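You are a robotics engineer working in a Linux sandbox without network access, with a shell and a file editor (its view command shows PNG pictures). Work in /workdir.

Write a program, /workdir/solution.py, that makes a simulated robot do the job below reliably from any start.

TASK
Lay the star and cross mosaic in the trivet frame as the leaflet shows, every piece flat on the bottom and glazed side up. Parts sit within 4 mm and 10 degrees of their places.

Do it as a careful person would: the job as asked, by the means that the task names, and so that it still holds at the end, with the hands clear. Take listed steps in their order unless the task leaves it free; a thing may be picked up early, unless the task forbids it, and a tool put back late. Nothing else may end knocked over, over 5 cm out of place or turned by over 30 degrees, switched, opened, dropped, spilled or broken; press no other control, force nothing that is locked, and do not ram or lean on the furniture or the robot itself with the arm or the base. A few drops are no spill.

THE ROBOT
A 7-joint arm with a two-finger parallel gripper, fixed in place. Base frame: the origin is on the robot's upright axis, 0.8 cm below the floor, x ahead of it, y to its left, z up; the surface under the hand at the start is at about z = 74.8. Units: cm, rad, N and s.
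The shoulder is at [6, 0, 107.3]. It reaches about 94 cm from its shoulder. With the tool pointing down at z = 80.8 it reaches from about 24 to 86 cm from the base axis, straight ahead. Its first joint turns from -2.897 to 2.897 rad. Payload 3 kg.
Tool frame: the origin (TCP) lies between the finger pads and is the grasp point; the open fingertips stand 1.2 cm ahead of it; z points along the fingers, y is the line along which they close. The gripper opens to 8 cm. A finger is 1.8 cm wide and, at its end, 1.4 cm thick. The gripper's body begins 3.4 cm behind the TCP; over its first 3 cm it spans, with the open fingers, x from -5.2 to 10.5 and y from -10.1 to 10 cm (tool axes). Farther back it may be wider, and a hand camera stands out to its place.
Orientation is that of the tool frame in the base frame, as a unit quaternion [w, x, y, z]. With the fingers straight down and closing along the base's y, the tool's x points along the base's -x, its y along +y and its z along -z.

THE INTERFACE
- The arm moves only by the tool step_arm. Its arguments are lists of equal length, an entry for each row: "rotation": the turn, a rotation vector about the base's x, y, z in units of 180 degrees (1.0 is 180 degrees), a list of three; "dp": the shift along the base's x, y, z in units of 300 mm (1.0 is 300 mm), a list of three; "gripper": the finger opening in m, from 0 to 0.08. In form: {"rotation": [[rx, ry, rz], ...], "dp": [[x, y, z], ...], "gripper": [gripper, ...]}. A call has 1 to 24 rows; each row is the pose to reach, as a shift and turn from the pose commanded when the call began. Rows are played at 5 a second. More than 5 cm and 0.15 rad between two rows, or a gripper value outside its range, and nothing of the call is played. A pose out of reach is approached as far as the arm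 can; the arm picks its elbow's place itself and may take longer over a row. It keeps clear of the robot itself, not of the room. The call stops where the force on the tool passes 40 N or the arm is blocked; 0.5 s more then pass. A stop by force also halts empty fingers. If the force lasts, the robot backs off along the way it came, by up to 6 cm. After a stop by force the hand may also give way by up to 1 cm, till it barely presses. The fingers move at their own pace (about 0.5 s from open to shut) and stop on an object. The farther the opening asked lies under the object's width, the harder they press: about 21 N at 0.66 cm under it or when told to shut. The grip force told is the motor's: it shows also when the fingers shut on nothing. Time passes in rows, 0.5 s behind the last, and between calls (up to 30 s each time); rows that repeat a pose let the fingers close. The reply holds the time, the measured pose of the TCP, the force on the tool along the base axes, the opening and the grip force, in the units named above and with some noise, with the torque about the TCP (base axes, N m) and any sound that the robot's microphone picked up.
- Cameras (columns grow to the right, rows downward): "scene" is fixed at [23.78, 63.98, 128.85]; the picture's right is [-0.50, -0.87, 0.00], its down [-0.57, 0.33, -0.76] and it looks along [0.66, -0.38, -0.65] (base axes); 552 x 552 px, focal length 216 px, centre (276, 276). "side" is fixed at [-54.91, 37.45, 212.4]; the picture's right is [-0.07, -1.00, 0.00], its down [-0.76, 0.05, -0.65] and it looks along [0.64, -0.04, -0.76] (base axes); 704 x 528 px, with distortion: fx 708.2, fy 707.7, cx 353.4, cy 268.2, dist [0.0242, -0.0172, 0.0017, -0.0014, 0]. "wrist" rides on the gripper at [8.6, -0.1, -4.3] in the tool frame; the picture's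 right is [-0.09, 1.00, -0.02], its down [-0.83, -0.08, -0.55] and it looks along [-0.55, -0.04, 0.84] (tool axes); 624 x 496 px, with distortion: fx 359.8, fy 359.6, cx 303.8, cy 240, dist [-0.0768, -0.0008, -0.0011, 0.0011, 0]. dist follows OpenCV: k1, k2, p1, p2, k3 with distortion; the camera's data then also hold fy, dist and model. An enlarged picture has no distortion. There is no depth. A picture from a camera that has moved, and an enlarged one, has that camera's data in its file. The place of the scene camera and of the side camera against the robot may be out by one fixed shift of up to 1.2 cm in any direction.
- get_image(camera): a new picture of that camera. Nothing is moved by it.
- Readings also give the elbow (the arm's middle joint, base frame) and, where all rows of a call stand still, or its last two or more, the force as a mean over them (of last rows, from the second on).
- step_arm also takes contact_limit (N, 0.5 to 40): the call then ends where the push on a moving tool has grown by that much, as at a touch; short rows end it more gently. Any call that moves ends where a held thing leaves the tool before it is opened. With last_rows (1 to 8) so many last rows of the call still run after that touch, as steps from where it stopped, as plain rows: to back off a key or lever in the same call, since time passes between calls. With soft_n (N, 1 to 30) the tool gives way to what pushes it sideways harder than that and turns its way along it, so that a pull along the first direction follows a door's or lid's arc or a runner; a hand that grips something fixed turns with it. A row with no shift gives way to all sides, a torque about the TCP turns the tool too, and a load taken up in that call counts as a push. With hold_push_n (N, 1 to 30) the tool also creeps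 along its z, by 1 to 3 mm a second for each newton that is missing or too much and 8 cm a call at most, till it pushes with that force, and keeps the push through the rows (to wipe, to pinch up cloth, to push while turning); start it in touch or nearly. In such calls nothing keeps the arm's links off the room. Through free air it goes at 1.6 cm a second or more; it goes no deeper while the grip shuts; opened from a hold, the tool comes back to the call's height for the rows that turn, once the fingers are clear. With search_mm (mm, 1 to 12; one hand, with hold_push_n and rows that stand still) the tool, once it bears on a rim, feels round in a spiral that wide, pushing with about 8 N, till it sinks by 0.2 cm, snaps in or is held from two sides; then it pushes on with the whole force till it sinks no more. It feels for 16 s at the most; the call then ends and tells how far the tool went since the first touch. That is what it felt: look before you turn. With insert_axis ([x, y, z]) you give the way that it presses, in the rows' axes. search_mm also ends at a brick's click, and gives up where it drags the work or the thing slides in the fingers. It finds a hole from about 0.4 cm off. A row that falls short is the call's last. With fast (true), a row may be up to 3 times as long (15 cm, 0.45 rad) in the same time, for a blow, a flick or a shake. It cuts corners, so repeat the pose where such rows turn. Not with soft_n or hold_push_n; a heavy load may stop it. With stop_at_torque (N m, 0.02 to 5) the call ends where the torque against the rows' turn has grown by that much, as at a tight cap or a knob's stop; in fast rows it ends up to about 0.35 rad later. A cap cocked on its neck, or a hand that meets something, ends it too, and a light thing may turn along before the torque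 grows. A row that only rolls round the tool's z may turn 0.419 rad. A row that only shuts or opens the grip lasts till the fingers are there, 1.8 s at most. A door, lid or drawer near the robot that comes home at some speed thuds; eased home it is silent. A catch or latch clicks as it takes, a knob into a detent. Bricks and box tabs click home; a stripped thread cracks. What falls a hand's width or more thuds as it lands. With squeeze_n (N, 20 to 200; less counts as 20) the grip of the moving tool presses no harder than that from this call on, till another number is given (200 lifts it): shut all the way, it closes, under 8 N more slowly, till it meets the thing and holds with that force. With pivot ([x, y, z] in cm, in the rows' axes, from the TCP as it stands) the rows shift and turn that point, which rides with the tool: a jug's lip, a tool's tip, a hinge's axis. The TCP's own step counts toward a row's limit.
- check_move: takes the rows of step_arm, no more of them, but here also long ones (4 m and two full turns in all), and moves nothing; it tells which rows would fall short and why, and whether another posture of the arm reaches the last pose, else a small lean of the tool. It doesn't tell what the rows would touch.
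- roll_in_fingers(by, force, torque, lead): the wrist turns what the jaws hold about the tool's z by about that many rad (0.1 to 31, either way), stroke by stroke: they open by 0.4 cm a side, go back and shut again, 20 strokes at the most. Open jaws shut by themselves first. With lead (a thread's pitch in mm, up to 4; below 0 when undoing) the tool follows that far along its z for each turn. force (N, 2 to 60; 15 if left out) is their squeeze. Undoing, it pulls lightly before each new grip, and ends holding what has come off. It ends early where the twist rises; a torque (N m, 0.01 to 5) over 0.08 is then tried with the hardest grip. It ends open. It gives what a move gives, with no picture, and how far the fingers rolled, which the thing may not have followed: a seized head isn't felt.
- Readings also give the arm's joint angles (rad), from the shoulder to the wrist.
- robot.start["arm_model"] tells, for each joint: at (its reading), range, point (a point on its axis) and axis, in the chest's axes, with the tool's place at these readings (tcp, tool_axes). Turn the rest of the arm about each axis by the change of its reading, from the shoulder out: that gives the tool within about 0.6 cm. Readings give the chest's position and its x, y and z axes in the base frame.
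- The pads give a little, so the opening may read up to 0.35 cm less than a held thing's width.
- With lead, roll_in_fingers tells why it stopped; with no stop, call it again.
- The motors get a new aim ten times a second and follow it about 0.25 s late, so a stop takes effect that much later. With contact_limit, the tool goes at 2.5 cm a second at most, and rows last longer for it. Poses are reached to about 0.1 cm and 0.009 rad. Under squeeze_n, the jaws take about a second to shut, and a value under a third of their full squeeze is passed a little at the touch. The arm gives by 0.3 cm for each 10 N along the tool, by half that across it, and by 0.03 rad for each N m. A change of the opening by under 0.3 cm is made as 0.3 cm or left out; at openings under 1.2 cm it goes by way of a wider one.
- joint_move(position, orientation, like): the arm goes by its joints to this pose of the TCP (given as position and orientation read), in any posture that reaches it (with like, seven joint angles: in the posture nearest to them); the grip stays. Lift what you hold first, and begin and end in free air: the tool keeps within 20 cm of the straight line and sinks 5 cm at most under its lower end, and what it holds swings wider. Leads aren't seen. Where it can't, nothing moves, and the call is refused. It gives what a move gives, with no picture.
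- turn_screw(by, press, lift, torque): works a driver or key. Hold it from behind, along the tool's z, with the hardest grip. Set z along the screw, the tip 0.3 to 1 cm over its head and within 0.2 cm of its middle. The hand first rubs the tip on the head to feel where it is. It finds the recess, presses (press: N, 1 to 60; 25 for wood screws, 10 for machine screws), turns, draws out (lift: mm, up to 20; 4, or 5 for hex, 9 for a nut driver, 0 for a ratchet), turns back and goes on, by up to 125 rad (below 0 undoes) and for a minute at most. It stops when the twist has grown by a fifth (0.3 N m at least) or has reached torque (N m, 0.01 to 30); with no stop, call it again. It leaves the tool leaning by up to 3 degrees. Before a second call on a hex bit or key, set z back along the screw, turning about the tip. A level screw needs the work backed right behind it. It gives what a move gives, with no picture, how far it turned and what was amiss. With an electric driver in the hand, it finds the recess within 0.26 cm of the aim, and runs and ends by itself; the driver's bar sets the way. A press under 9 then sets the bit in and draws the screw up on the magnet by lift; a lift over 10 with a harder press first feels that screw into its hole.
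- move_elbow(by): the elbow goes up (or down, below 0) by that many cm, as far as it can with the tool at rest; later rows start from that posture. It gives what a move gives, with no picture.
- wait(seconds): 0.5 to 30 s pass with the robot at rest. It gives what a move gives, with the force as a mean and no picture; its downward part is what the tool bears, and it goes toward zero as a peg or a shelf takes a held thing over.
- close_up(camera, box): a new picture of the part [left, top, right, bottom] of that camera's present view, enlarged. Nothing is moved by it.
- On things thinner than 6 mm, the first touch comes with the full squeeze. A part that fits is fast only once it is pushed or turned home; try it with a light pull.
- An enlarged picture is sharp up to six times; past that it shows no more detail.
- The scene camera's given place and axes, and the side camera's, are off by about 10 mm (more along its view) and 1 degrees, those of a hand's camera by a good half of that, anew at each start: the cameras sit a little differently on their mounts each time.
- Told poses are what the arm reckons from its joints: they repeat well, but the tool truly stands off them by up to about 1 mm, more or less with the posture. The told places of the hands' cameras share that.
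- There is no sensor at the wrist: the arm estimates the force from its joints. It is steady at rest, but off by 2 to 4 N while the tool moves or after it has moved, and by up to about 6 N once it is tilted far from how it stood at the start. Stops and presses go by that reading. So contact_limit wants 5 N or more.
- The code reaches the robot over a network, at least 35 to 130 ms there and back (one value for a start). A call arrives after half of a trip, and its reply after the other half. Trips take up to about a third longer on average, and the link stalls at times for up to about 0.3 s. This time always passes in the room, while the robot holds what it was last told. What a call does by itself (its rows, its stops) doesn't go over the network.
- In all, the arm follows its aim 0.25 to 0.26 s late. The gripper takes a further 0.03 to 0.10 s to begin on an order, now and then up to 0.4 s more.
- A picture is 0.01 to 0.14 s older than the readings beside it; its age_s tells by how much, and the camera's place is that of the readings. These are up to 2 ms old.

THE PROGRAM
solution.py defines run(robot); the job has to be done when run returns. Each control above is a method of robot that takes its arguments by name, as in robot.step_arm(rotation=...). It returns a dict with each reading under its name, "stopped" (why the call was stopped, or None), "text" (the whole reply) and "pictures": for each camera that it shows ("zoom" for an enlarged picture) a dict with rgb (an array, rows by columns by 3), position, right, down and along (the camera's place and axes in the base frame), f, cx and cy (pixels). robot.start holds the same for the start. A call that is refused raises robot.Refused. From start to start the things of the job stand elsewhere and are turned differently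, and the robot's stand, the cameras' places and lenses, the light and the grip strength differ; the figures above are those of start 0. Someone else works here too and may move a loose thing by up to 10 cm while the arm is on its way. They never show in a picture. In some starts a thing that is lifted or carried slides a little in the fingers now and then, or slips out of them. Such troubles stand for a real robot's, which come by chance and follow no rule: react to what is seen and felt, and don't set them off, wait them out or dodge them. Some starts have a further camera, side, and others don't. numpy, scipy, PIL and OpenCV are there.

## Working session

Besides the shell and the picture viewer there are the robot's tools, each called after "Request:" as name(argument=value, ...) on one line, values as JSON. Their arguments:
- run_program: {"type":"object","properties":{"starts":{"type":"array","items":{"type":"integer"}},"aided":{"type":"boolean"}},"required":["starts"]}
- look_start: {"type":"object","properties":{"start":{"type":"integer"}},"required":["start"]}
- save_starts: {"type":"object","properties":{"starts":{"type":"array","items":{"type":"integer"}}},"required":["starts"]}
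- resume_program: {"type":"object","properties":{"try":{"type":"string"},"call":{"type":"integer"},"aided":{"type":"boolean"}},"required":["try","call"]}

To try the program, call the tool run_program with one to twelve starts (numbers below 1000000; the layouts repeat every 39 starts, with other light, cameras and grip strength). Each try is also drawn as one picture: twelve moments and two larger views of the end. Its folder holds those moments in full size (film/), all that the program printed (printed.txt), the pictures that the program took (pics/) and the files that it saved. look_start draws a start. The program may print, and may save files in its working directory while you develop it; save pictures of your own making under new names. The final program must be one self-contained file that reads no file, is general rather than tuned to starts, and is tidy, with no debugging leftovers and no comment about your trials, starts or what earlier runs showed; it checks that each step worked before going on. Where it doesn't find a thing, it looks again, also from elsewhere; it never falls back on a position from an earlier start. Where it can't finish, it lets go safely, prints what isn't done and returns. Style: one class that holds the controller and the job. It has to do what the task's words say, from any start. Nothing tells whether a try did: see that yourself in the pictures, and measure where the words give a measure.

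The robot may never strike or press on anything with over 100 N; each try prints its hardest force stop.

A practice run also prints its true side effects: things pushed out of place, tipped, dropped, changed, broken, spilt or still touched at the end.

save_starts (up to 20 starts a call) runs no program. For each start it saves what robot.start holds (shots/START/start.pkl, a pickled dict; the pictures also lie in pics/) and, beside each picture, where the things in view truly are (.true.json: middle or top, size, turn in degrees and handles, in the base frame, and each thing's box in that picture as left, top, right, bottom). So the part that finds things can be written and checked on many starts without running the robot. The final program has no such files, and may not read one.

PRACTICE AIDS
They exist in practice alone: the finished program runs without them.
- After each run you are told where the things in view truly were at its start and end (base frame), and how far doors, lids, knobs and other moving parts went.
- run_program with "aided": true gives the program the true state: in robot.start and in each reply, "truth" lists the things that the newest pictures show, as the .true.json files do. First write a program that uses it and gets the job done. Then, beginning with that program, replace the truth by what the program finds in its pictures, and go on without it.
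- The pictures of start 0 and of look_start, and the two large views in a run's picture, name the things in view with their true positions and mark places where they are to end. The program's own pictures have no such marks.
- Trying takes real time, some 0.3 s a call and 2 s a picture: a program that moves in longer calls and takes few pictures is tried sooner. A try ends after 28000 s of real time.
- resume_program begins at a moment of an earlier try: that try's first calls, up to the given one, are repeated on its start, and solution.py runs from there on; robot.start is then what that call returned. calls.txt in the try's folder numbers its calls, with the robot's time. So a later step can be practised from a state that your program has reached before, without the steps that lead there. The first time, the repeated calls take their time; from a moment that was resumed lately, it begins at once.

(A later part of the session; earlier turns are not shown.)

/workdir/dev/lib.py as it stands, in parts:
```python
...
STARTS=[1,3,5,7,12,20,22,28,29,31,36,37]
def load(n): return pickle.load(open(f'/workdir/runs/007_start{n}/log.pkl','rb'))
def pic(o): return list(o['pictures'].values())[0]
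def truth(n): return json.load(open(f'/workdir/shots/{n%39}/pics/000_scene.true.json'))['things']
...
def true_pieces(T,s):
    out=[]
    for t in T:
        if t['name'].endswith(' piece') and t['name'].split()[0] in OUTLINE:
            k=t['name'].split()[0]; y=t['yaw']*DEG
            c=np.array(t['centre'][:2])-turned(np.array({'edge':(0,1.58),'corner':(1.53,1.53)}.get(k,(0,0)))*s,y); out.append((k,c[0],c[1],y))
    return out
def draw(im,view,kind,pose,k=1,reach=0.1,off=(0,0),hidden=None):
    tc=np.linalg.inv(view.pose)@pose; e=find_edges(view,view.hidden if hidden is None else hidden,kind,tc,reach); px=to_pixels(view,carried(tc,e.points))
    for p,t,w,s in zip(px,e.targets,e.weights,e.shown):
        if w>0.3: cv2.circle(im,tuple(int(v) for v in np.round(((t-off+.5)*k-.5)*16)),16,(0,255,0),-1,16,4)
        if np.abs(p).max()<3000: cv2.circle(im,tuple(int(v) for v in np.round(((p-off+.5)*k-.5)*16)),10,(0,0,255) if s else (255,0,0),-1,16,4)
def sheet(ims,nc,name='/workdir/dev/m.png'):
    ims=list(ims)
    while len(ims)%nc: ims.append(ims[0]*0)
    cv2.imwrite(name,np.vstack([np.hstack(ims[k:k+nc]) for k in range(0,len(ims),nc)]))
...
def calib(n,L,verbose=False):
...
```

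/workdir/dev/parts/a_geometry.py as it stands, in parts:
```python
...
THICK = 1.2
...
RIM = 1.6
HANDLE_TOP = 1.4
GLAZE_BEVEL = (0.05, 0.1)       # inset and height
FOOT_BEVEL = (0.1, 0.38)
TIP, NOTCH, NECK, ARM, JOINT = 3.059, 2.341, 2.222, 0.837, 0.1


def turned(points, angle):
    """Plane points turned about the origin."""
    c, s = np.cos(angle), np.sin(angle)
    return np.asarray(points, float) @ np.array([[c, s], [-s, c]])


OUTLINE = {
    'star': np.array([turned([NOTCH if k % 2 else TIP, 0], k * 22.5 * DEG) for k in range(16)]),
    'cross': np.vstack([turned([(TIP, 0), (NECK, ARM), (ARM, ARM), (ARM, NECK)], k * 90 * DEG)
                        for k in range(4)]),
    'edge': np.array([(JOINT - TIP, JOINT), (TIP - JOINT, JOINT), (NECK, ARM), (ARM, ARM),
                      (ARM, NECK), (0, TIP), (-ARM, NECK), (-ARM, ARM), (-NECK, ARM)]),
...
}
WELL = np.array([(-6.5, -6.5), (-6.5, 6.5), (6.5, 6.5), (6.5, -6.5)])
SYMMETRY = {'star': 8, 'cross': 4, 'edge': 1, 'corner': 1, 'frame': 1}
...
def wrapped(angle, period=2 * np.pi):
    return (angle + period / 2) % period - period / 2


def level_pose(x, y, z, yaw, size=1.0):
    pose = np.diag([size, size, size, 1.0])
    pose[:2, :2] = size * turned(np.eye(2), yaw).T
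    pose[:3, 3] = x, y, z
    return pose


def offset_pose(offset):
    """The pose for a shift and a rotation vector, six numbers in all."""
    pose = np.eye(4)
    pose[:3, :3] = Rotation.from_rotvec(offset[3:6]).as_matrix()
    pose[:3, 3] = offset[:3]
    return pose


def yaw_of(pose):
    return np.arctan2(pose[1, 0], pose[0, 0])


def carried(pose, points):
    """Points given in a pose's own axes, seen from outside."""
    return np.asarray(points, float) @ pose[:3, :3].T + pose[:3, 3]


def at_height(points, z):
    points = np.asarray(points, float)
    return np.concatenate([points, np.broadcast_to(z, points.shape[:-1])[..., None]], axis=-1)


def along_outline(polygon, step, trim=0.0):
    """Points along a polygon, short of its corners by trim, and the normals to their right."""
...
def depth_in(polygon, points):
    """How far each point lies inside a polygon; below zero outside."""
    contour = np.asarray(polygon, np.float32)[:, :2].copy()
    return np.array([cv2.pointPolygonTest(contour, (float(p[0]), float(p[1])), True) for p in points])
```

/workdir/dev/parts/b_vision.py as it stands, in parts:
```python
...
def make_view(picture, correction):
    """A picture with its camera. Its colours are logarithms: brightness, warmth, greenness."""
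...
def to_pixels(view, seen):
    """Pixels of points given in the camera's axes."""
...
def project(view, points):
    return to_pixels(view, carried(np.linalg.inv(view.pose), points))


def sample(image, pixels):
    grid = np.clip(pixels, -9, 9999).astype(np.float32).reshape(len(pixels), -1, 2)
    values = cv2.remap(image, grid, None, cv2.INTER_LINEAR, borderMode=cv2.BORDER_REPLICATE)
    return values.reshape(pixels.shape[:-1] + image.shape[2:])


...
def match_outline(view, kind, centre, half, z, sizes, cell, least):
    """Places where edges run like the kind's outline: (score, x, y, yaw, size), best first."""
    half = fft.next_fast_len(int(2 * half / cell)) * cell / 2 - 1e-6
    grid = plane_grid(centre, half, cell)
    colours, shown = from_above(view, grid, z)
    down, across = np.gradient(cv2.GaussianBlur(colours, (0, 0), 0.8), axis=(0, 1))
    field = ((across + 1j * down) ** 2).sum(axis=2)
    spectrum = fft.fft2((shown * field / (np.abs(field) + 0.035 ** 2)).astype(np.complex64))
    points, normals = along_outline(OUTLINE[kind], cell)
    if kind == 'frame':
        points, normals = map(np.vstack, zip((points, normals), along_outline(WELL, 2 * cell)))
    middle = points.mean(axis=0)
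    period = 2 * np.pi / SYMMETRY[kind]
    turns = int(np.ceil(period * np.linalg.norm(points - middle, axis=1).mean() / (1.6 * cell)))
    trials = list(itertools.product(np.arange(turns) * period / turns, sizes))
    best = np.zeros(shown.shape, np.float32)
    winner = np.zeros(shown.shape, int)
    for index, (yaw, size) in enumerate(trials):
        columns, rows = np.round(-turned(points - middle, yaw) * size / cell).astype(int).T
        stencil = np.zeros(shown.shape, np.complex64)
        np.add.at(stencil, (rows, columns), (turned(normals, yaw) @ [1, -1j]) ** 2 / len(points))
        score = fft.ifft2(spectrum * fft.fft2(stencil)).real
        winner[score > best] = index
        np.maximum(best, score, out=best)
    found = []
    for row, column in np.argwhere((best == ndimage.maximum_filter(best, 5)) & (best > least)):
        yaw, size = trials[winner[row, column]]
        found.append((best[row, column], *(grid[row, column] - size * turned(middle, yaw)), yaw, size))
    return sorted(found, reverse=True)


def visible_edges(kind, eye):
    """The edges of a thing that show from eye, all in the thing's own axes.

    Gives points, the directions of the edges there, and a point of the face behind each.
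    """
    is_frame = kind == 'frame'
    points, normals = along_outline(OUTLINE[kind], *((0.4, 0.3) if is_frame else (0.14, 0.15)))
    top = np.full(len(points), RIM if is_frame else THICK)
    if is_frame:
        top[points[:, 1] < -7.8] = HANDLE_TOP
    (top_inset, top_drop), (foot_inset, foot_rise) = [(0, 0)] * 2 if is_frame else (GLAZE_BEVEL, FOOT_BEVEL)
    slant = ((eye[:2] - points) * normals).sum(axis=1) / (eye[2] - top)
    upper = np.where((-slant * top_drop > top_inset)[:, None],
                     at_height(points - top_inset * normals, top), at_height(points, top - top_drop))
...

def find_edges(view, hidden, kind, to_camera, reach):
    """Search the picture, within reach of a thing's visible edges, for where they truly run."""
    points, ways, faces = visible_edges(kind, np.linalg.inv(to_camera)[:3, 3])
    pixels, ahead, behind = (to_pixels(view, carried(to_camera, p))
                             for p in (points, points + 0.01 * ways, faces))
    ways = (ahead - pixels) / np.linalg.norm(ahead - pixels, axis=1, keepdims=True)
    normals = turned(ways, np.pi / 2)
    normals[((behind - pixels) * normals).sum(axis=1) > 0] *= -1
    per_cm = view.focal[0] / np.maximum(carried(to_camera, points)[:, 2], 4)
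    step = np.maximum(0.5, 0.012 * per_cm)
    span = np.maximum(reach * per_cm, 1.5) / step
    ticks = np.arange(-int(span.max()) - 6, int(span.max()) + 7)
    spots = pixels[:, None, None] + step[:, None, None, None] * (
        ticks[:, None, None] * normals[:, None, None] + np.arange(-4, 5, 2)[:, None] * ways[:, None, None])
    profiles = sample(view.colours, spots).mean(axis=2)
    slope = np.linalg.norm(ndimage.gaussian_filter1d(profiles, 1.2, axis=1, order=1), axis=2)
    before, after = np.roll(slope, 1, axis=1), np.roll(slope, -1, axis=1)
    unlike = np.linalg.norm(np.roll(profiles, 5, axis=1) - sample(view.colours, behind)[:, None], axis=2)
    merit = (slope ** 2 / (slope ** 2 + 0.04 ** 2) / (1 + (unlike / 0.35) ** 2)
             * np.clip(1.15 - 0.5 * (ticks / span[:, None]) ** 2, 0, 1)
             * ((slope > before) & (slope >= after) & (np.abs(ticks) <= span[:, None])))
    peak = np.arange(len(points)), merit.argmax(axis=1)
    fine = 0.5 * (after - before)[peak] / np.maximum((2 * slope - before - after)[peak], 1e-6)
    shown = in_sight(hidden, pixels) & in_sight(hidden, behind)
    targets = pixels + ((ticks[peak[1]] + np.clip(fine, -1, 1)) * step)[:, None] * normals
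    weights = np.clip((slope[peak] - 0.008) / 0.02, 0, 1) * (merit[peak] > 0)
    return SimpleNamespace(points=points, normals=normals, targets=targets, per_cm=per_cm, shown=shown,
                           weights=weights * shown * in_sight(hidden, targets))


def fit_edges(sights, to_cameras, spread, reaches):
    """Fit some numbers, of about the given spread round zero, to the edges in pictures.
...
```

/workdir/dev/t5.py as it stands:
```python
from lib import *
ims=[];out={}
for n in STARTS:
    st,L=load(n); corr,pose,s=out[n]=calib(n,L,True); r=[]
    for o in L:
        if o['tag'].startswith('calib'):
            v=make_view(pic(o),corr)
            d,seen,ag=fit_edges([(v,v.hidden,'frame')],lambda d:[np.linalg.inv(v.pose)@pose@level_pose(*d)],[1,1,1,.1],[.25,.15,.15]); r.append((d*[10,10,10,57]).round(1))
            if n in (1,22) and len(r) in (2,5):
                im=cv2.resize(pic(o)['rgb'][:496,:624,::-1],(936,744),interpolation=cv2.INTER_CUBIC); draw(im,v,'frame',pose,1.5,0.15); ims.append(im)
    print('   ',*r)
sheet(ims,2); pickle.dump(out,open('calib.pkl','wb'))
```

View /workdir/dev/m.png

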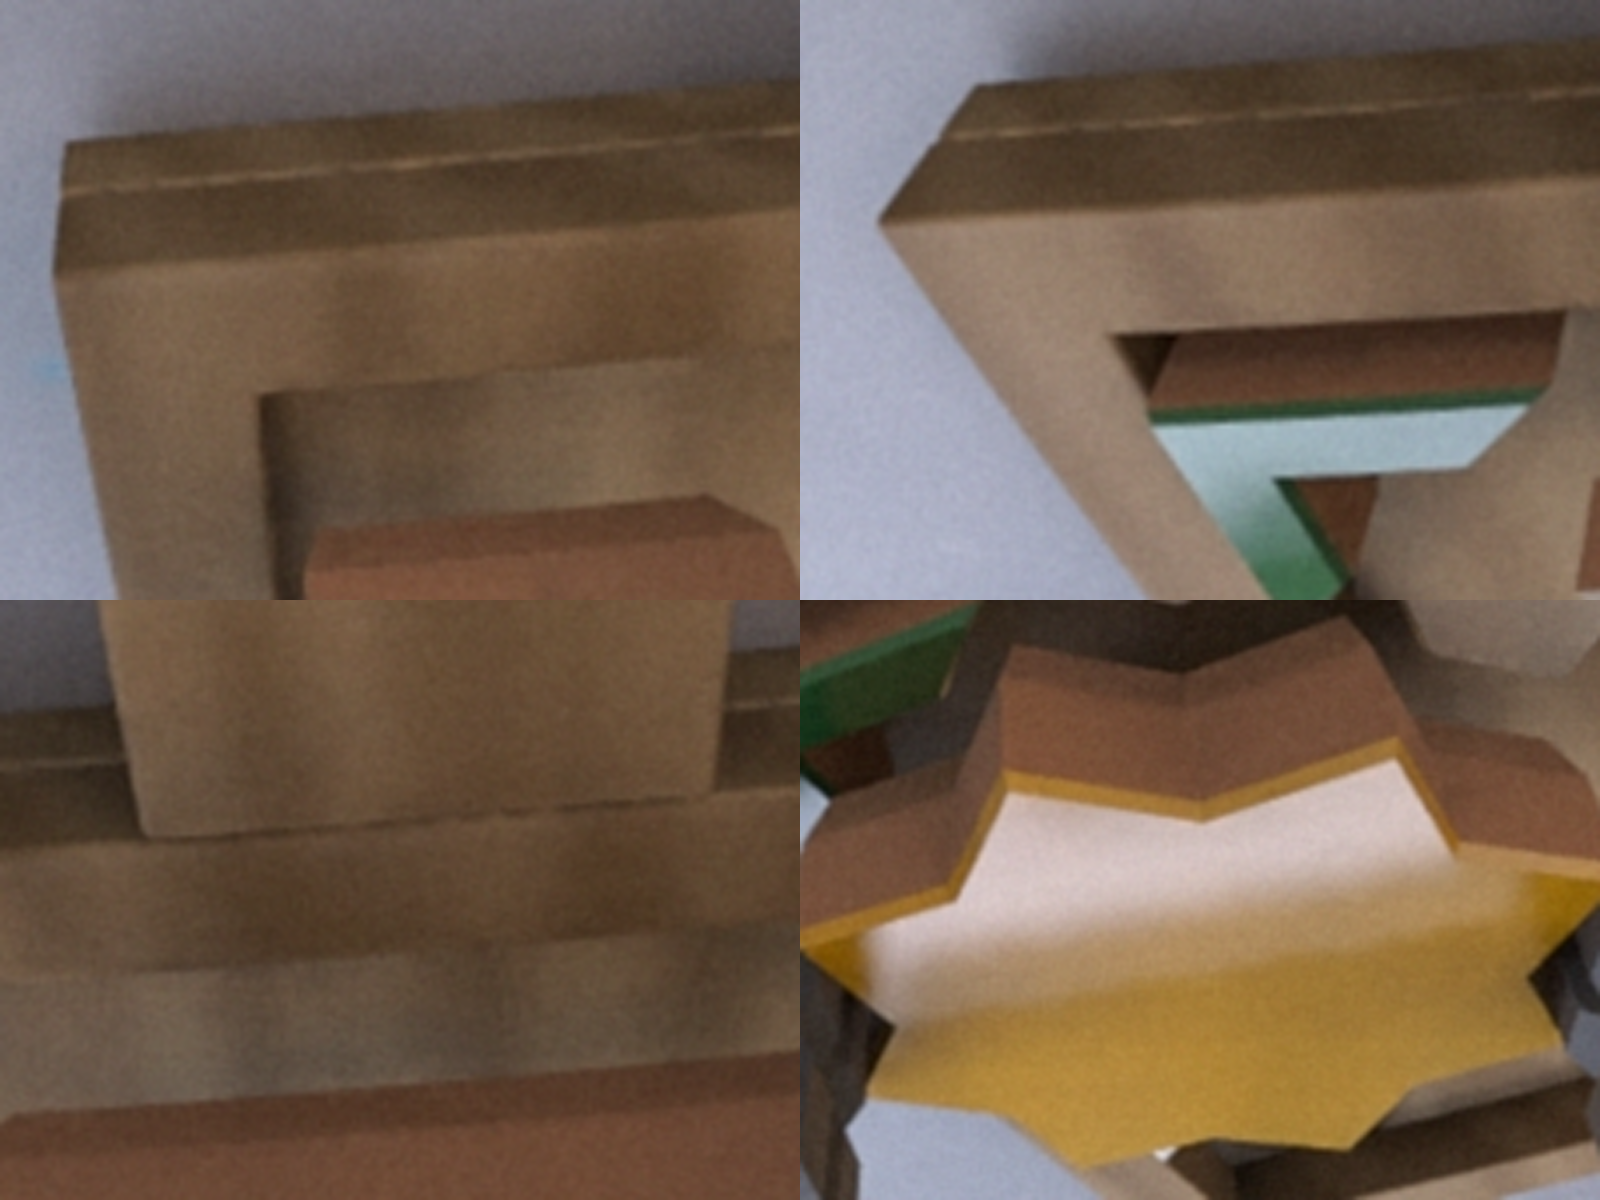

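```bash
cd /workdir/dev; sed -i 's/^HANDLE_TOP = 1.4/HANDLE_TOP = 1.6/; s/1\.7, -/1.6, -/g' parts/a_geometry.py; cat >> lib.py <<'E'
def regress(items,classify,names,prior,psig):
    A=[];b=[];W=[];n=len(items);K=2*len(names)
    for i,(v,kind,pose,reach) in enumerate(items):
        tc=np.linalg.inv(v.pose)@pose; e=find_edges(v,v.hidden,kind,tc,reach); P,ways,_=visible_edges(kind,np.linalg.inv(tc)[:3,3])
        N=at_height(turned(ways[:,:2],-np.pi/2),0); cl=classify(P,N,np.linalg.inv(tc)[:3,3])
        f=lambda Q,T=tc:((to_pixels(v,carried(T,Q))-e.targets)*e.normals).sum(1)/e.per_cm
        r=f(P); J=np.zeros((len(P),K+6*n)); ar=np.arange(len(P))
        J[ar,2*cl]=(f(P+1e-3*N)-r)/1e-3; J[ar,2*cl+1]=(f(P+[0,0,1e-3])-r)/1e-3
        for k in range(6): J[:,K+6*i+k]=(f(P,tc@offset_pose(np.eye(6)[k]*1e-4))-r)/1e-4
        A.append(J);b.append(r);W.append(e.weights)
    A=np.vstack(A);b=np.concatenate(b);W=np.concatenate(W); x=np.zeros(A.shape[1]); Pr=np.diag(1/np.r_[prior,np.tile(psig,n)]**2)
    for c in [.1,.05,.03,.02,.02,.02]:
        w=W/(1+((b+A@x)/c)**2)**2/.03**2; H=(A.T*w)@A+Pr; x=-np.linalg.solve(H,(A.T*w)@b)
    sd=np.sqrt(np.diag(np.linalg.inv(H)))
    for k,nm in enumerate(names): print('  ',nm,'dn,dz',x[2*k:2*k+2],'+-',sd[2*k:2*k+2])
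    print('   mad',np.median(np.abs((b+A@x)[W>.5])).round(4)); return x[K:].reshape(-1,6)
E
cat > t7.py <<'E'
from lib import *
C=pickle.load(open('calib.pkl','rb')); items=[]
for n in STARTS:
    st,L=load(n); corr,pose,s=C[n]
    items+=[(make_view(pic(o),corr),'frame',pose,.2) for o in L if o['tag'].startswith('calib')]
def cf(P,N,eye):
    face=((eye-P)*N).sum(1)>0
    return np.where(np.abs(P[:,:2]).max(1)<7,np.where(face,2,3),np.where(P[:,1]<-14.5,6,np.where(P[:,1]<-7.8,4,0))+(P[:,2]<.5))
names=['top','foot','inner facing','inner near','htop','hfoot','endtop','endfoot']
regress(items,cf,names,np.r_[1e-4,1e-4,np.ones(14)*.3],[1,1,1,.1,.1,.1])
L4=pickle.load(open('../runs/004_start0/log.pkl','rb'))
for o in L4[1:8:2]: o['tag']='calib'
corr,pose,s=C[0]=calib(0,L4,True); pickle.dump(C,open('calib.pkl','wb'))
for sl in (slice(1,8,2),slice(0,8,2)):
    print(regress([(make_view(pic(o),corr),'frame',pose,.2) for o in L4[sl]],cf,names,np.r_[1e-4,1e-4,np.ones(14)*.3],[1,1,1,.1,.1,.1]))
TP=true_pieces(truth(0),s); items=[];ims=[]
for o in L4[9::2]:
    v=make_view(pic(o),corr); k=o['tag']
    t=min((t for t in TP if t[0]==k),key=lambda t:np.linalg.norm(project(v,[t[1],t[2],76])-[312,248]))
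    p0=level_pose(t[1],t[2],pose[2,3],t[3],s)
    d,seen,ag=fit_edges([(v,v.hidden,k)],lambda d:[np.linalg.inv(v.pose)@p0@level_pose(d[0],d[1],0,d[2])],[1,1,.1],[.3,.2,.15,.1]); p0=p0@level_pose(d[0],d[1],0,d[2]); print(k,d,seen,ag)
    items.append((v,k,p0,.1)); im=pic(o)['rgb'][:496,:624,::-1].copy(); draw(im,v,k,p0); ims.append(cv2.resize(im,(624,496)))
sheet(ims[:6],3)
def cp(P,N,eye): return np.where(P[:,2]<.6,2,np.where(((eye-P)*N).sum(1)>0,0,1))
print(regress(items,cp,['facing','far','foot'],np.ones(6)*.3,[1,1,.03,.002,.002,.1]))
E
python t7.py
```

```text
   top dn,dz [-0. -0.] +- [0. 0.]
   foot dn,dz [-0.022  0.222] +- [0.004 0.02 ]
   inner facing dn,dz [-0.016 -0.006] +- [0.001 0.003]
   inner near dn,dz [-0.012 -0.029] +- [0.003 0.017]
   htop dn,dz [0.101 0.006] +- [0.002 0.007]
   hfoot dn,dz [0.084 0.302] +- [0.005 0.013]
   endtop dn,dz [0.018 0.   ] +- [0.007 0.01 ]
   endfoot dn,dz [-0. -0.] +- [0.3 0.3]
   mad 0.0065
0 [-0.389 -0.675  0.313] [-0.408 -0.438  0.895] err [ 0.031 -0.095 -0.05 ] -0.9 0.991 [0.97 0.99 0.88 0.89]
   top dn,dz [ 0. -0.] +- [0. 0.]
   foot dn,dz [-0.02   0.145] +- [0.015 0.077]
   inner facing dn,dz [-0.015  0.014] +- [0.006 0.01 ]
   inner near dn,dz [-0.014 -0.033] +- [0.008 0.07 ]
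   htop dn,dz [ 0.096 -0.013] +- [0.014 0.031]
   hfoot dn,dz [0.078 0.257] +- [0.047 0.108]
   endtop dn,dz [0.007 0.008] +- [0.223 0.201]
   endfoot dn,dz [-0. -0.] +- [0.3 0.3]
   mad 0.0038
[[-0.004  0.014  0.011  0.     0.001 -0.001]
 [ 0.    -0.012 -0.018  0.004  0.001  0.001]
 [ 0.033  0.018 -0.046 -0.004  0.005  0.001]
 [-0.039 -0.008 -0.009  0.001 -0.004  0.   ]]
   top dn,dz [-0. -0.] +- [0. 0.]
   foot dn,dz [-0.004  0.278] +- [0.015 0.083]
   inner facing dn,dz [-0.006  0.018] +- [0.006 0.011]
   inner near dn,dz [-0.026  0.026] +- [0.008 0.072]
   htop dn,dz [0.098 0.001] +- [0.007 0.025]
   hfoot dn,dz [0.114 0.373] +- [0.049 0.112]
   endtop dn,dz [ 0.031 -0.005] +- [0.028 0.04 ]
   endfoot dn,dz [-0. -0.] +- [0.3 0.3]
   mad 0.0056
[[ 0.011  0.017  0.03   0.002  0.002 -0.001]
 [-0.006 -0.009 -0.045  0.004  0.003  0.001]
 [ 0.033  0.024 -0.071 -0.005  0.005  0.001]
 [-0.057 -0.01  -0.025  0.003 -0.003  0.   ]]
corner [-0.032  0.033 -0.001] [1.] [1.]
corner [-0.03   0.029  0.   ] [1.] [0.975]
edge [ 0.075  0.023 -0.016] [1.] [1.]
edge [ 0.056  0.014 -0.015] [1.] [0.964]
star [-0.014  0.082  0.001] [1.] [1.]
star [0.014 0.094 0.001] [1.] [0.993]
cross [ 0.042 -0.041 -0.005] [0.116] [1.]
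cross [ 0.172 -0.001 -0.014] [0.299] [0.894]
   facing dn,dz [ 0.003 -0.021] +- [0.007 0.054]
   far dn,dz [ 0.001 -0.024] +- [0.005 0.048]
   foot dn,dz [-0.018 -0.023] +- [0.014 0.056]
   mad 0.0029
[[-0.003 -0.002 -0.005 -0.     0.    -0.   ]
 [-0.017 -0.002 -0.005 -0.    -0.    -0.   ]
 [ 0.     0.001  0.017  0.     0.     0.   ]
 [-0.008  0.007  0.002  0.    -0.    -0.   ]
 [-0.001 -0.002 -0.02   0.     0.    -0.   ]
 [-0.002 -0.003  0.011 -0.001  0.    -0.   ]
 [-0.001 -0.015  0.    -0.    -0.    -0.004]
 [-0.011 -0.001  0.    -0.    -0.    -0.003]]
```

View /workdir/dev/m.png

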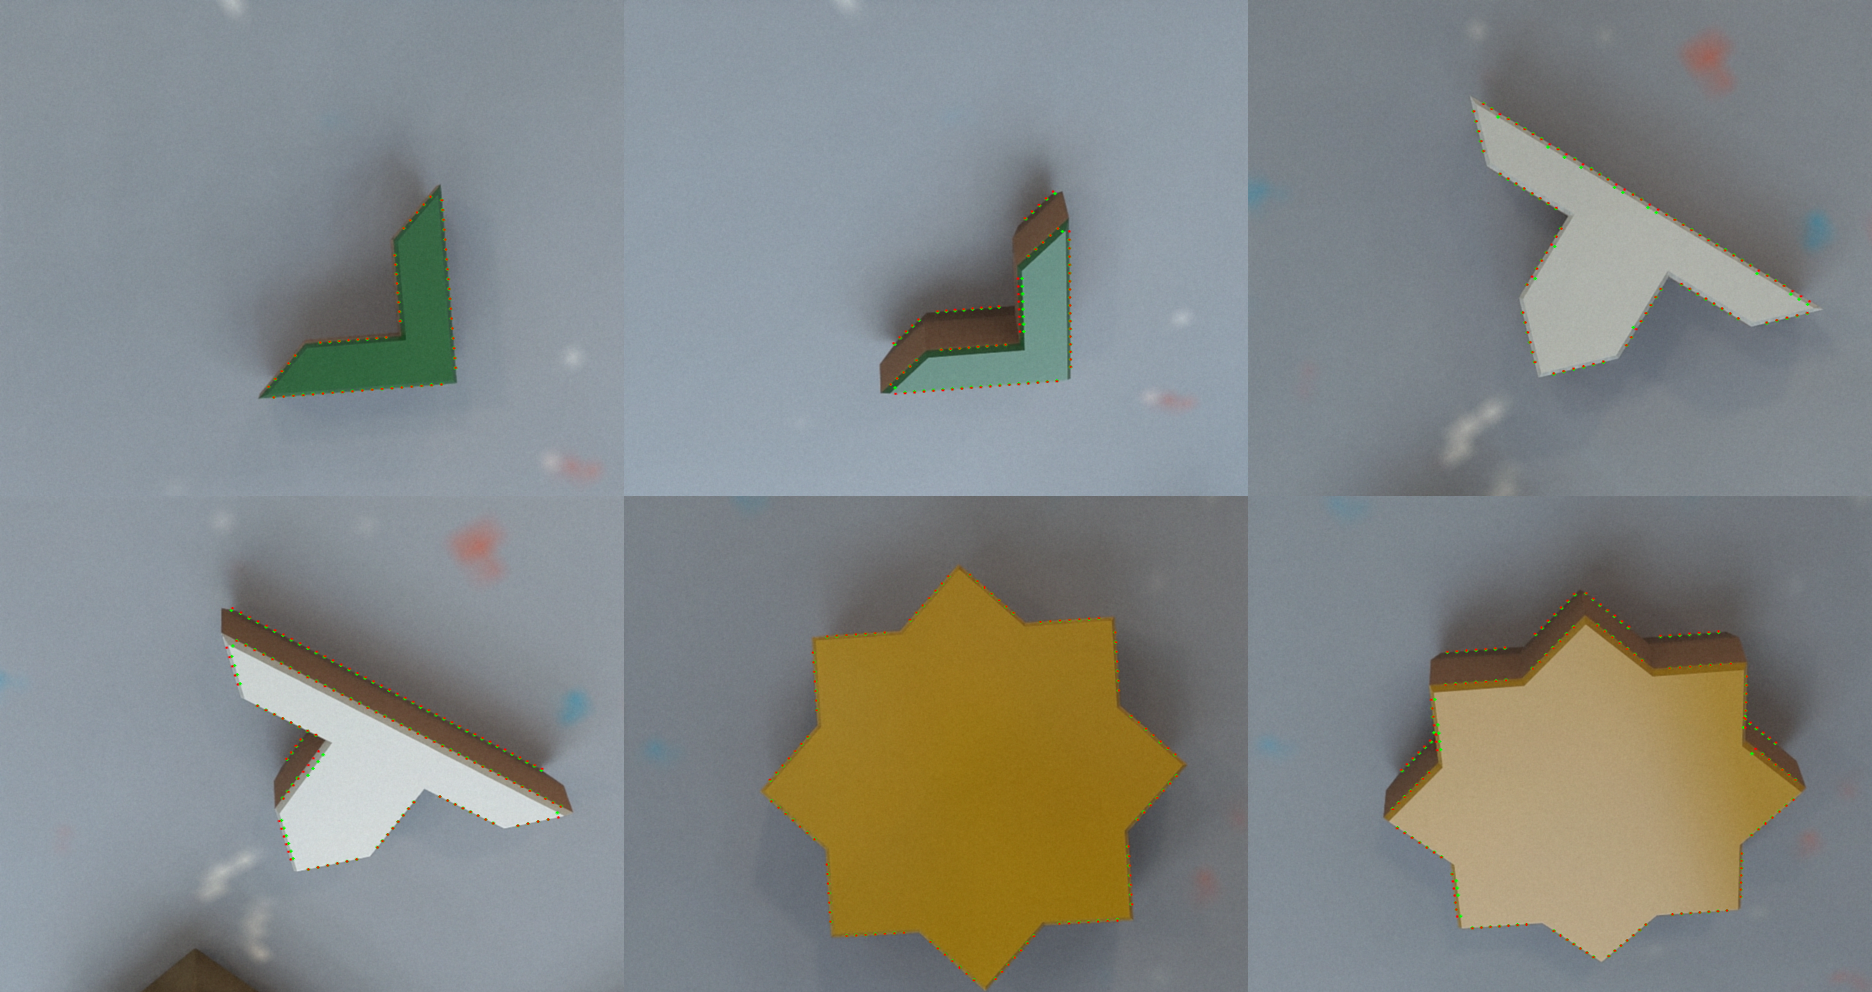

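```bash
cd /workdir/dev; python - <<'E'
import re
p='parts/a_geometry.py'; s=open(p).read()
s=s.replace('HANDLE_TOP = 1.6\n','').replace('1.6, -','1.7, -').replace("FOOT_BEVEL = (0.1, 0.38)\n","FOOT_BEVEL = (0.1, 0.38)\nWOOD_BEVEL = (0.04, 0.04)\n").replace("WELL = np.array([(-6.5, -6.5), (-6.5, 6.5), (6.5, 6.5), (6.5, -6.5)])","WELL = 6.51 * np.array([(-1, -1), (-1, 1), (1, 1), (1, -1)])").replace('GLAZE_BEVEL = (0.05, 0.1) ','GLAZE_BEVEL = (0.05, 0.11)')
open(p,'w').write(s)
p='parts/b_vision.py'; s=open(p).read()
a=s.index("    is_frame = kind == 'frame'"); b=s.index('def find_edges')
s=s[:a]+'''    if kind == 'frame':
        points, normals = along_outline(OUTLINE[kind], 0.4, 0.3)
        top, (top_inset, top_drop), (foot_inset, foot_rise) = RIM, WOOD_BEVEL, WOOD_BEVEL
    else:
        points, normals = along_outline(OUTLINE[kind], 0.14, 0.15)
        top, (top_inset, top_drop), (foot_inset, foot_rise) = THICK, GLAZE_BEVEL, FOOT_BEVEL
    slant = ((eye[:2] - points) * normals).sum(axis=1) / max(eye[2] - top, 0.5)
    upper = np.where((-slant * top_drop > top_inset)[:, None],
                     at_height(points - top_inset * normals, top), at_height(points, top - top_drop))
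    lower = np.where((slant * foot_rise > foot_inset)[:, None],
                     at_height(points - foot_inset * normals, 0), at_height(points, foot_rise))
    open_wall = slant > 0.25
    for share in (0.5, 1.0):
        ray = points + (eye[:2] - points) * share * top / max(eye[2], top)
        open_wall &= depth_in(OUTLINE[kind], ray) < 0
    ways = at_height(turned(normals, np.pi / 2), 0)
    face = at_height(points - 0.25 * normals, top)
    if kind == 'frame':
        inner, inward = along_outline(WELL, 0.4, 0.3)
        clear = open_wall | (slant < 0.01)
        wall = at_height(points, 0.3 * top)
        parts = [(upper[clear], ways[clear], face[clear]),
                 (at_height(inner, top), at_height(turned(inward, np.pi / 2), 0),
                  at_height(inner - 0.25 * inward, top))]
    else:
        wall = at_height(points, 0.55 * top)
        parts = [(upper, ways, np.where(open_wall[:, None], wall, face))]
    parts.append((lower[open_wall], ways[open_wall], wall[open_wall]))
    return [np.vstack(column) for column in zip(*parts)]


'''+s[b:]
open(p,'w').write(s)
E
python t5.py | head -8; cat > t8.py <<'E'
from lib import *
C=pickle.load(open('calib.pkl','rb'))
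L4=pickle.load(open('../runs/004_start0/log.pkl','rb'))
for o in L4[1:8:2]: o['tag']='calib'
C[0]=calib(0,L4,True); pickle.dump(C,open('calib.pkl','wb'))
rows=[]
for n in STARTS:
    st,L=load(n); corr,pose,s=C[n]; z=pose[2,3]; TP=true_pieces(truth(n),s); t0=time.time()
    for i,o in enumerate(L[:8]):
        v=make_view(pic(o),corr); c=v.pose[:3,3]+v.pose[:3,2]*(z-v.pose[2,3])/v.pose[2,2]
        for k in ['star','cross','edge','corner']:
            for f in match_outline(v,k,c,32,z+1.1*s,[s],0.16,0.4)[:10]:
                p0=level_pose(f[1],f[2],z,f[3],s)
                d,seen,ag=fit_edges([(v,v.hidden,k)],lambda d:[np.linalg.inv(v.pose)@p0@level_pose(d[0],d[1],0,d[2])],[.3,.3,.1],[.3,.2,.15]); p0=p0@level_pose(d[0],d[1],0,d[2])
                P,N=along_outline(OUTLINE[k],.2,.3)
                ci=sample(v.colours,project(v,carried(p0,at_height(P-.33*N,THICK)))); co=sample(v.colours,project(v,carried(p0,at_height(P+.33*N,THICK))))
                ring=np.median(sample(v.colours,project(v,carried(p0,at_height(OUTLINE['star']*2,0)))),axis=0); g=np.median(ci,axis=0)
                ok=any(t[0]==k and np.hypot(*(p0[:2,3]-t[1:3]))<.5 and abs(wrapped(yaw_of(p0)-t[3],2*np.pi/SYMMETRY[k]))<.15 for t in TP)
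                on=any(np.hypot(*(p0[:2,3]-t[1:3]))<4.5 for t in TP)
                rows.append((n,i,k,ok,on,f[0],ag[0],seen[0],*(g-ring),np.percentile(np.linalg.norm(ci-g,axis=1),80),np.percentile(np.linalg.norm(co-g,axis=1),15),np.hypot(*(p0[:2,3]-v.pose[:2,3]))/(v.pose[2,3]-z),*project(v,p0[:3,3])))
    print(n,round(time.time()-t0),end='; ')
pickle.dump(rows,open('rows.pkl','wb'))
E
python t8.py; cat > t9.py <<'E'
import pickle,numpy as np,cv2
R=pickle.load(open('rows.pkl','rb'))
ims=[]
for k in ['star','cross','edge','corner']:
    for (a,b,xr,yr) in [(5,6,(.35,1),(0,1.02)),(9,10,(-2,2.5),(-1,1.5)),(11,12,(0,1),(0,1.5)),(9,8,(-2,2.5),(-1.5,1))]:
        im=np.full((340,480,3),255,np.uint8); X=lambda x:int((x-xr[0])/(xr[1]-xr[0])*480); Y=lambda y:int(340-(y-yr[0])/(yr[1]-yr[0])*340)
        for x in np.arange(-2,3,.1 if xr[1]==1 else .5): cv2.line(im,(X(x),0),(X(x),340),(220,220,220)); cv2.putText(im,'%.1f'%x,(X(x),335),0,.35,(0,0,0))
        for y in np.arange(-2,3,.25): cv2.line(im,(0,Y(y)),(480,Y(y)),(220,220,220)); cv2.putText(im,'%.2f'%y,(0,Y(y)),0,.35,(0,0,0))
        for r in sorted(R,key=lambda r:r[3]):
            if r[2]==k: cv2.circle(im,(X(r[a]),Y(r[b])),2,(0,160,0) if r[3] else (255,120,0) if r[4] else (0,0,255),-1)
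        cv2.putText(im,k,(40,14),0,.5,(0,0,0)); ims.append(im)
cv2.imwrite('m.png',np.vstack([np.hstack(ims[k:k+4]) for k in range(0,16,4)]))
E
python t9.py
```

```text
1 [ 0.292  0.35  -0.541] [-0.747 -0.217  0.399] err [ 0.025 -0.134 -0.022] 0.1 0.997 [0.96 0.96 0.95 0.96]
    [-0.3  0.1  0.5  0.1] [-0.  0.  0.  0.] [ 0.1  0.  -0.1 -0. ] [ 0.  -0.  -0.2 -0. ] [-0.  -0.  -0.1 -0.1]
3 [0.375 0.263 0.539] [-0.068 -0.242  0.006] err [ 0.02   0.099 -0.026] 0.5 0.994 [0.85 1.   0.94 1.  ]
    [ 0.1  0.  -0.1  0. ] [-0.  0.  0.  0.] [ 0.4 -0.1  0.3 -0. ] [-0.  -0.1  0.  -0.1] [ 0.  -0.1  0.3 -0.1]
5 [-0.144  0.142  0.249] [-0.381  0.122  0.024] err [ 0.012  0.08  -0.028] 0.9 1.000 [0.99 0.94 0.98 0.97]
    [-0.  -0.1 -0.1  0.1] [ 0.   0.   0.1 -0. ] [ 0.   0.3  0.1 -0. ] [ 0.1  0.1 -0.3 -0. ] [ 0.1  0.1 -0.2 -0. ]
7 [ 0.425 -0.39   0.713] [0.489 0.441 0.723] err [ 0.032 -0.095 -0.044] 0.3 0.998 [0.89 1.   0.94 1.  ]
    [-0.1  0.4  0.3  0. ] [-0.  -0.1  0.1 -0. ] [ 0.6 -0.   0.  -0.1] [-0.1 -0.1 -0.  -0. ] [-0.1 -0.   0.2  0. ]
0 [-0.286 -0.607  0.466] [-0.262 -0.62   0.632] err [ 0.02  -0.085 -0.065] -0.6 0.987 [1.   0.95 0.9  0.95]
1 4; 3 4; 5 4; 7 4; 12 4; 20 4; 22 4; 28 4; 29 4; 31 4; 36 4; 37 4; 
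```

View /workdir/dev/m.png

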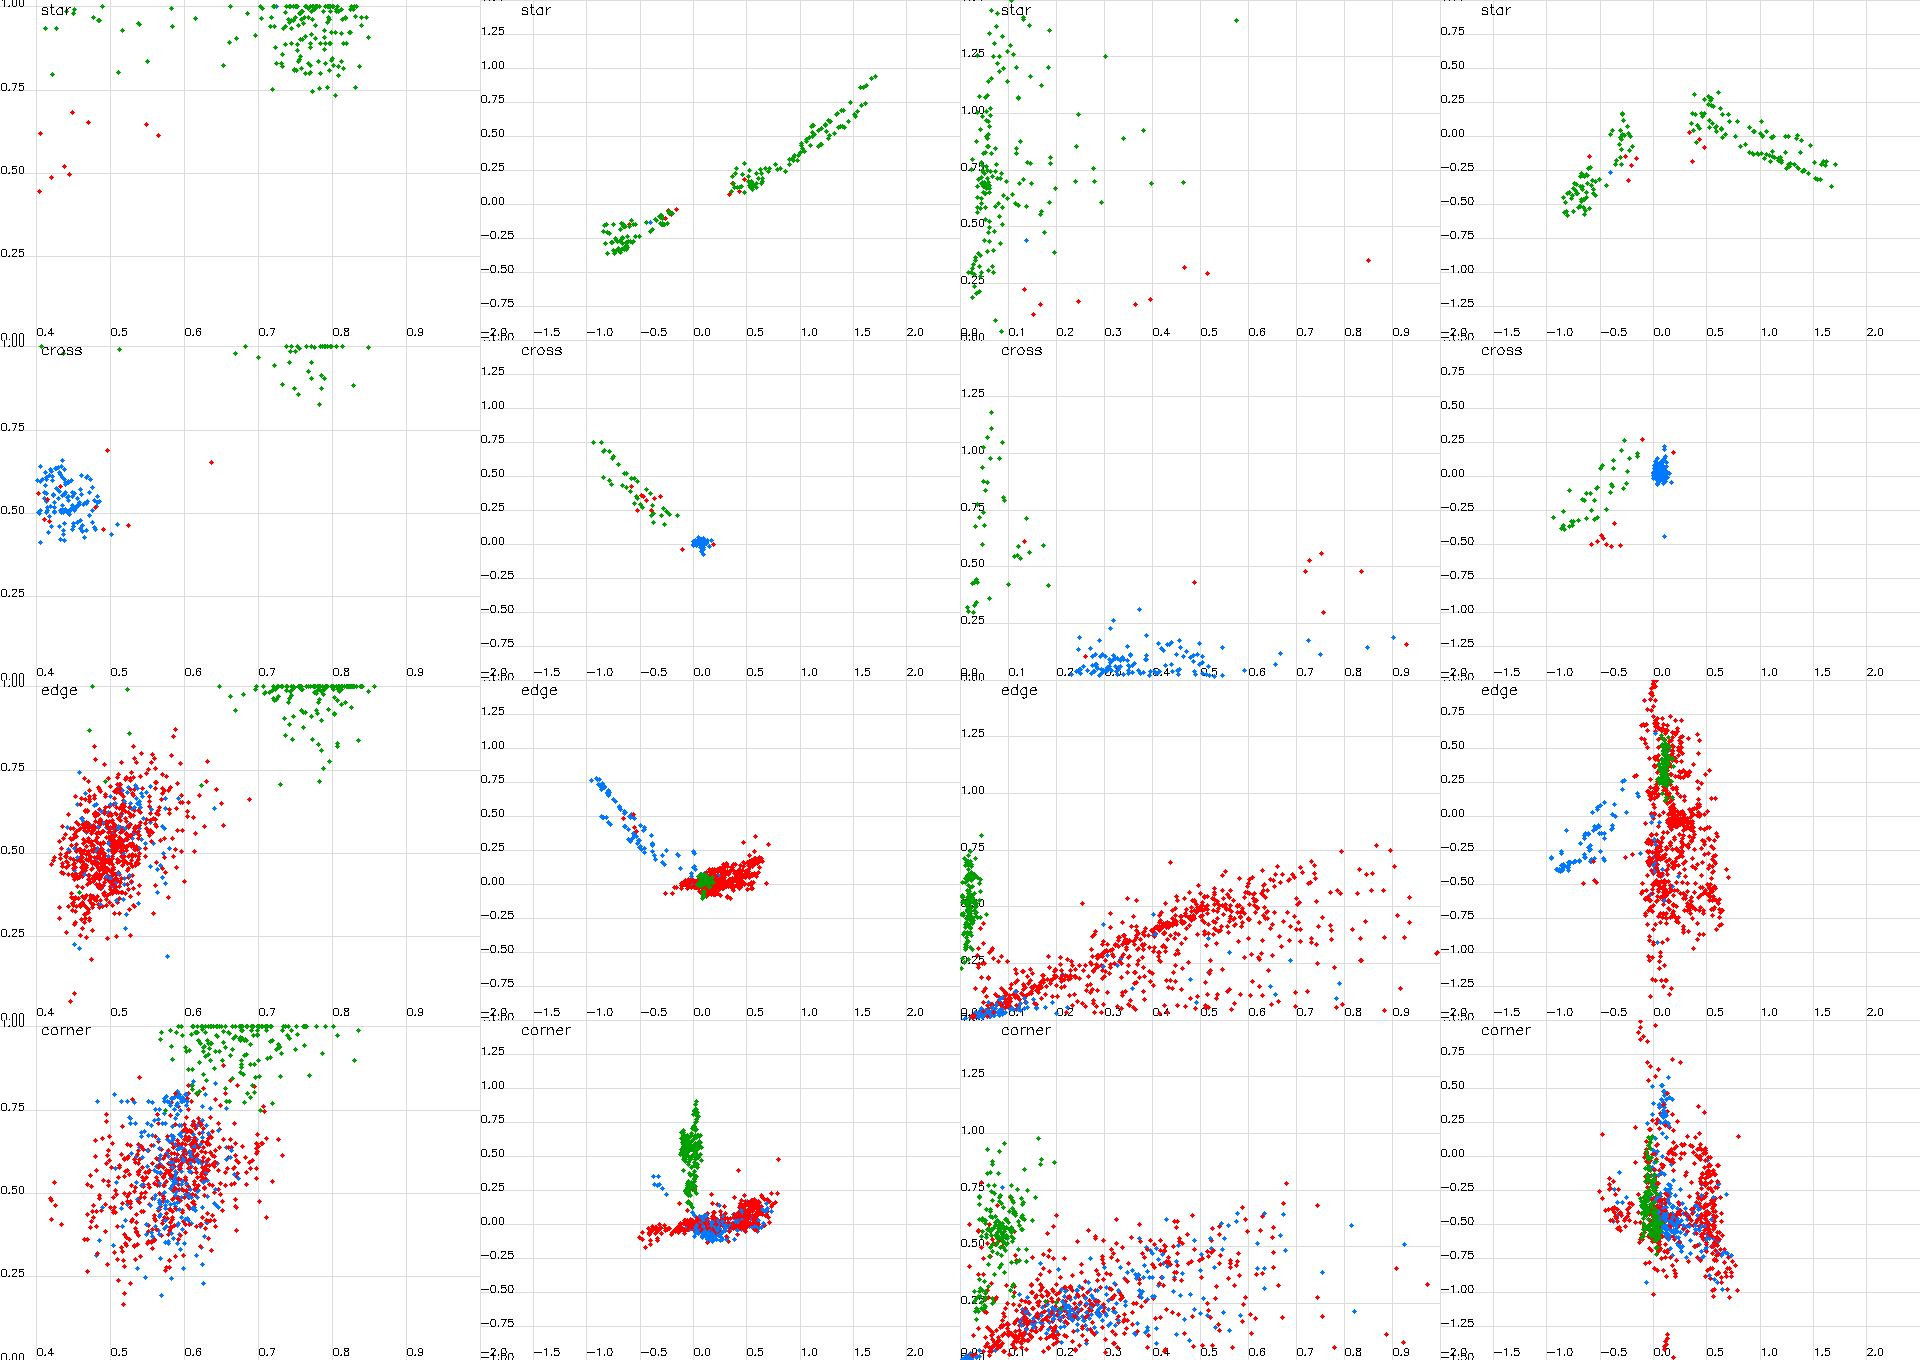

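```bash
cd /workdir/dev; cat > t10.py <<'E'
from lib import *
ims=[]
for n in STARTS:
    st,L=load(n); o=L[8]
    T=[t for t in o['truth'] if 'leaf' in t['name'] or 'card' in t['name'] or 'sheet' in t['name']]; print(n,[(t['centre'],t['size'],t['yaw'],t['foot_top_z']) for t in T][:1])
    ims.append(cv2.resize(pic(o)['rgb'][::-1,::-1,::-1],(500,398)))
sheet(ims,4)
E
python t10.py; python -c "
import cv2;cv2.imwrite('m2.png',cv2.resize(cv2.imread('leaf_ref.png'),None,fx=2,fy=2,interpolation=cv2.INTER_CUBIC))"
```

```text
1 []
3 []
5 []
7 []
12 []
20 []
22 []
28 []
29 []
31 [([89.2, -27.1, 88.2], [42.4, 19.4, 26.8], -84.0, [74.9, 101.6])]
36 []
37 [([76.7, 45.7, 86.6], [40.9, 18.8, 25.8], -42.0, [73.7, 99.5])]
```

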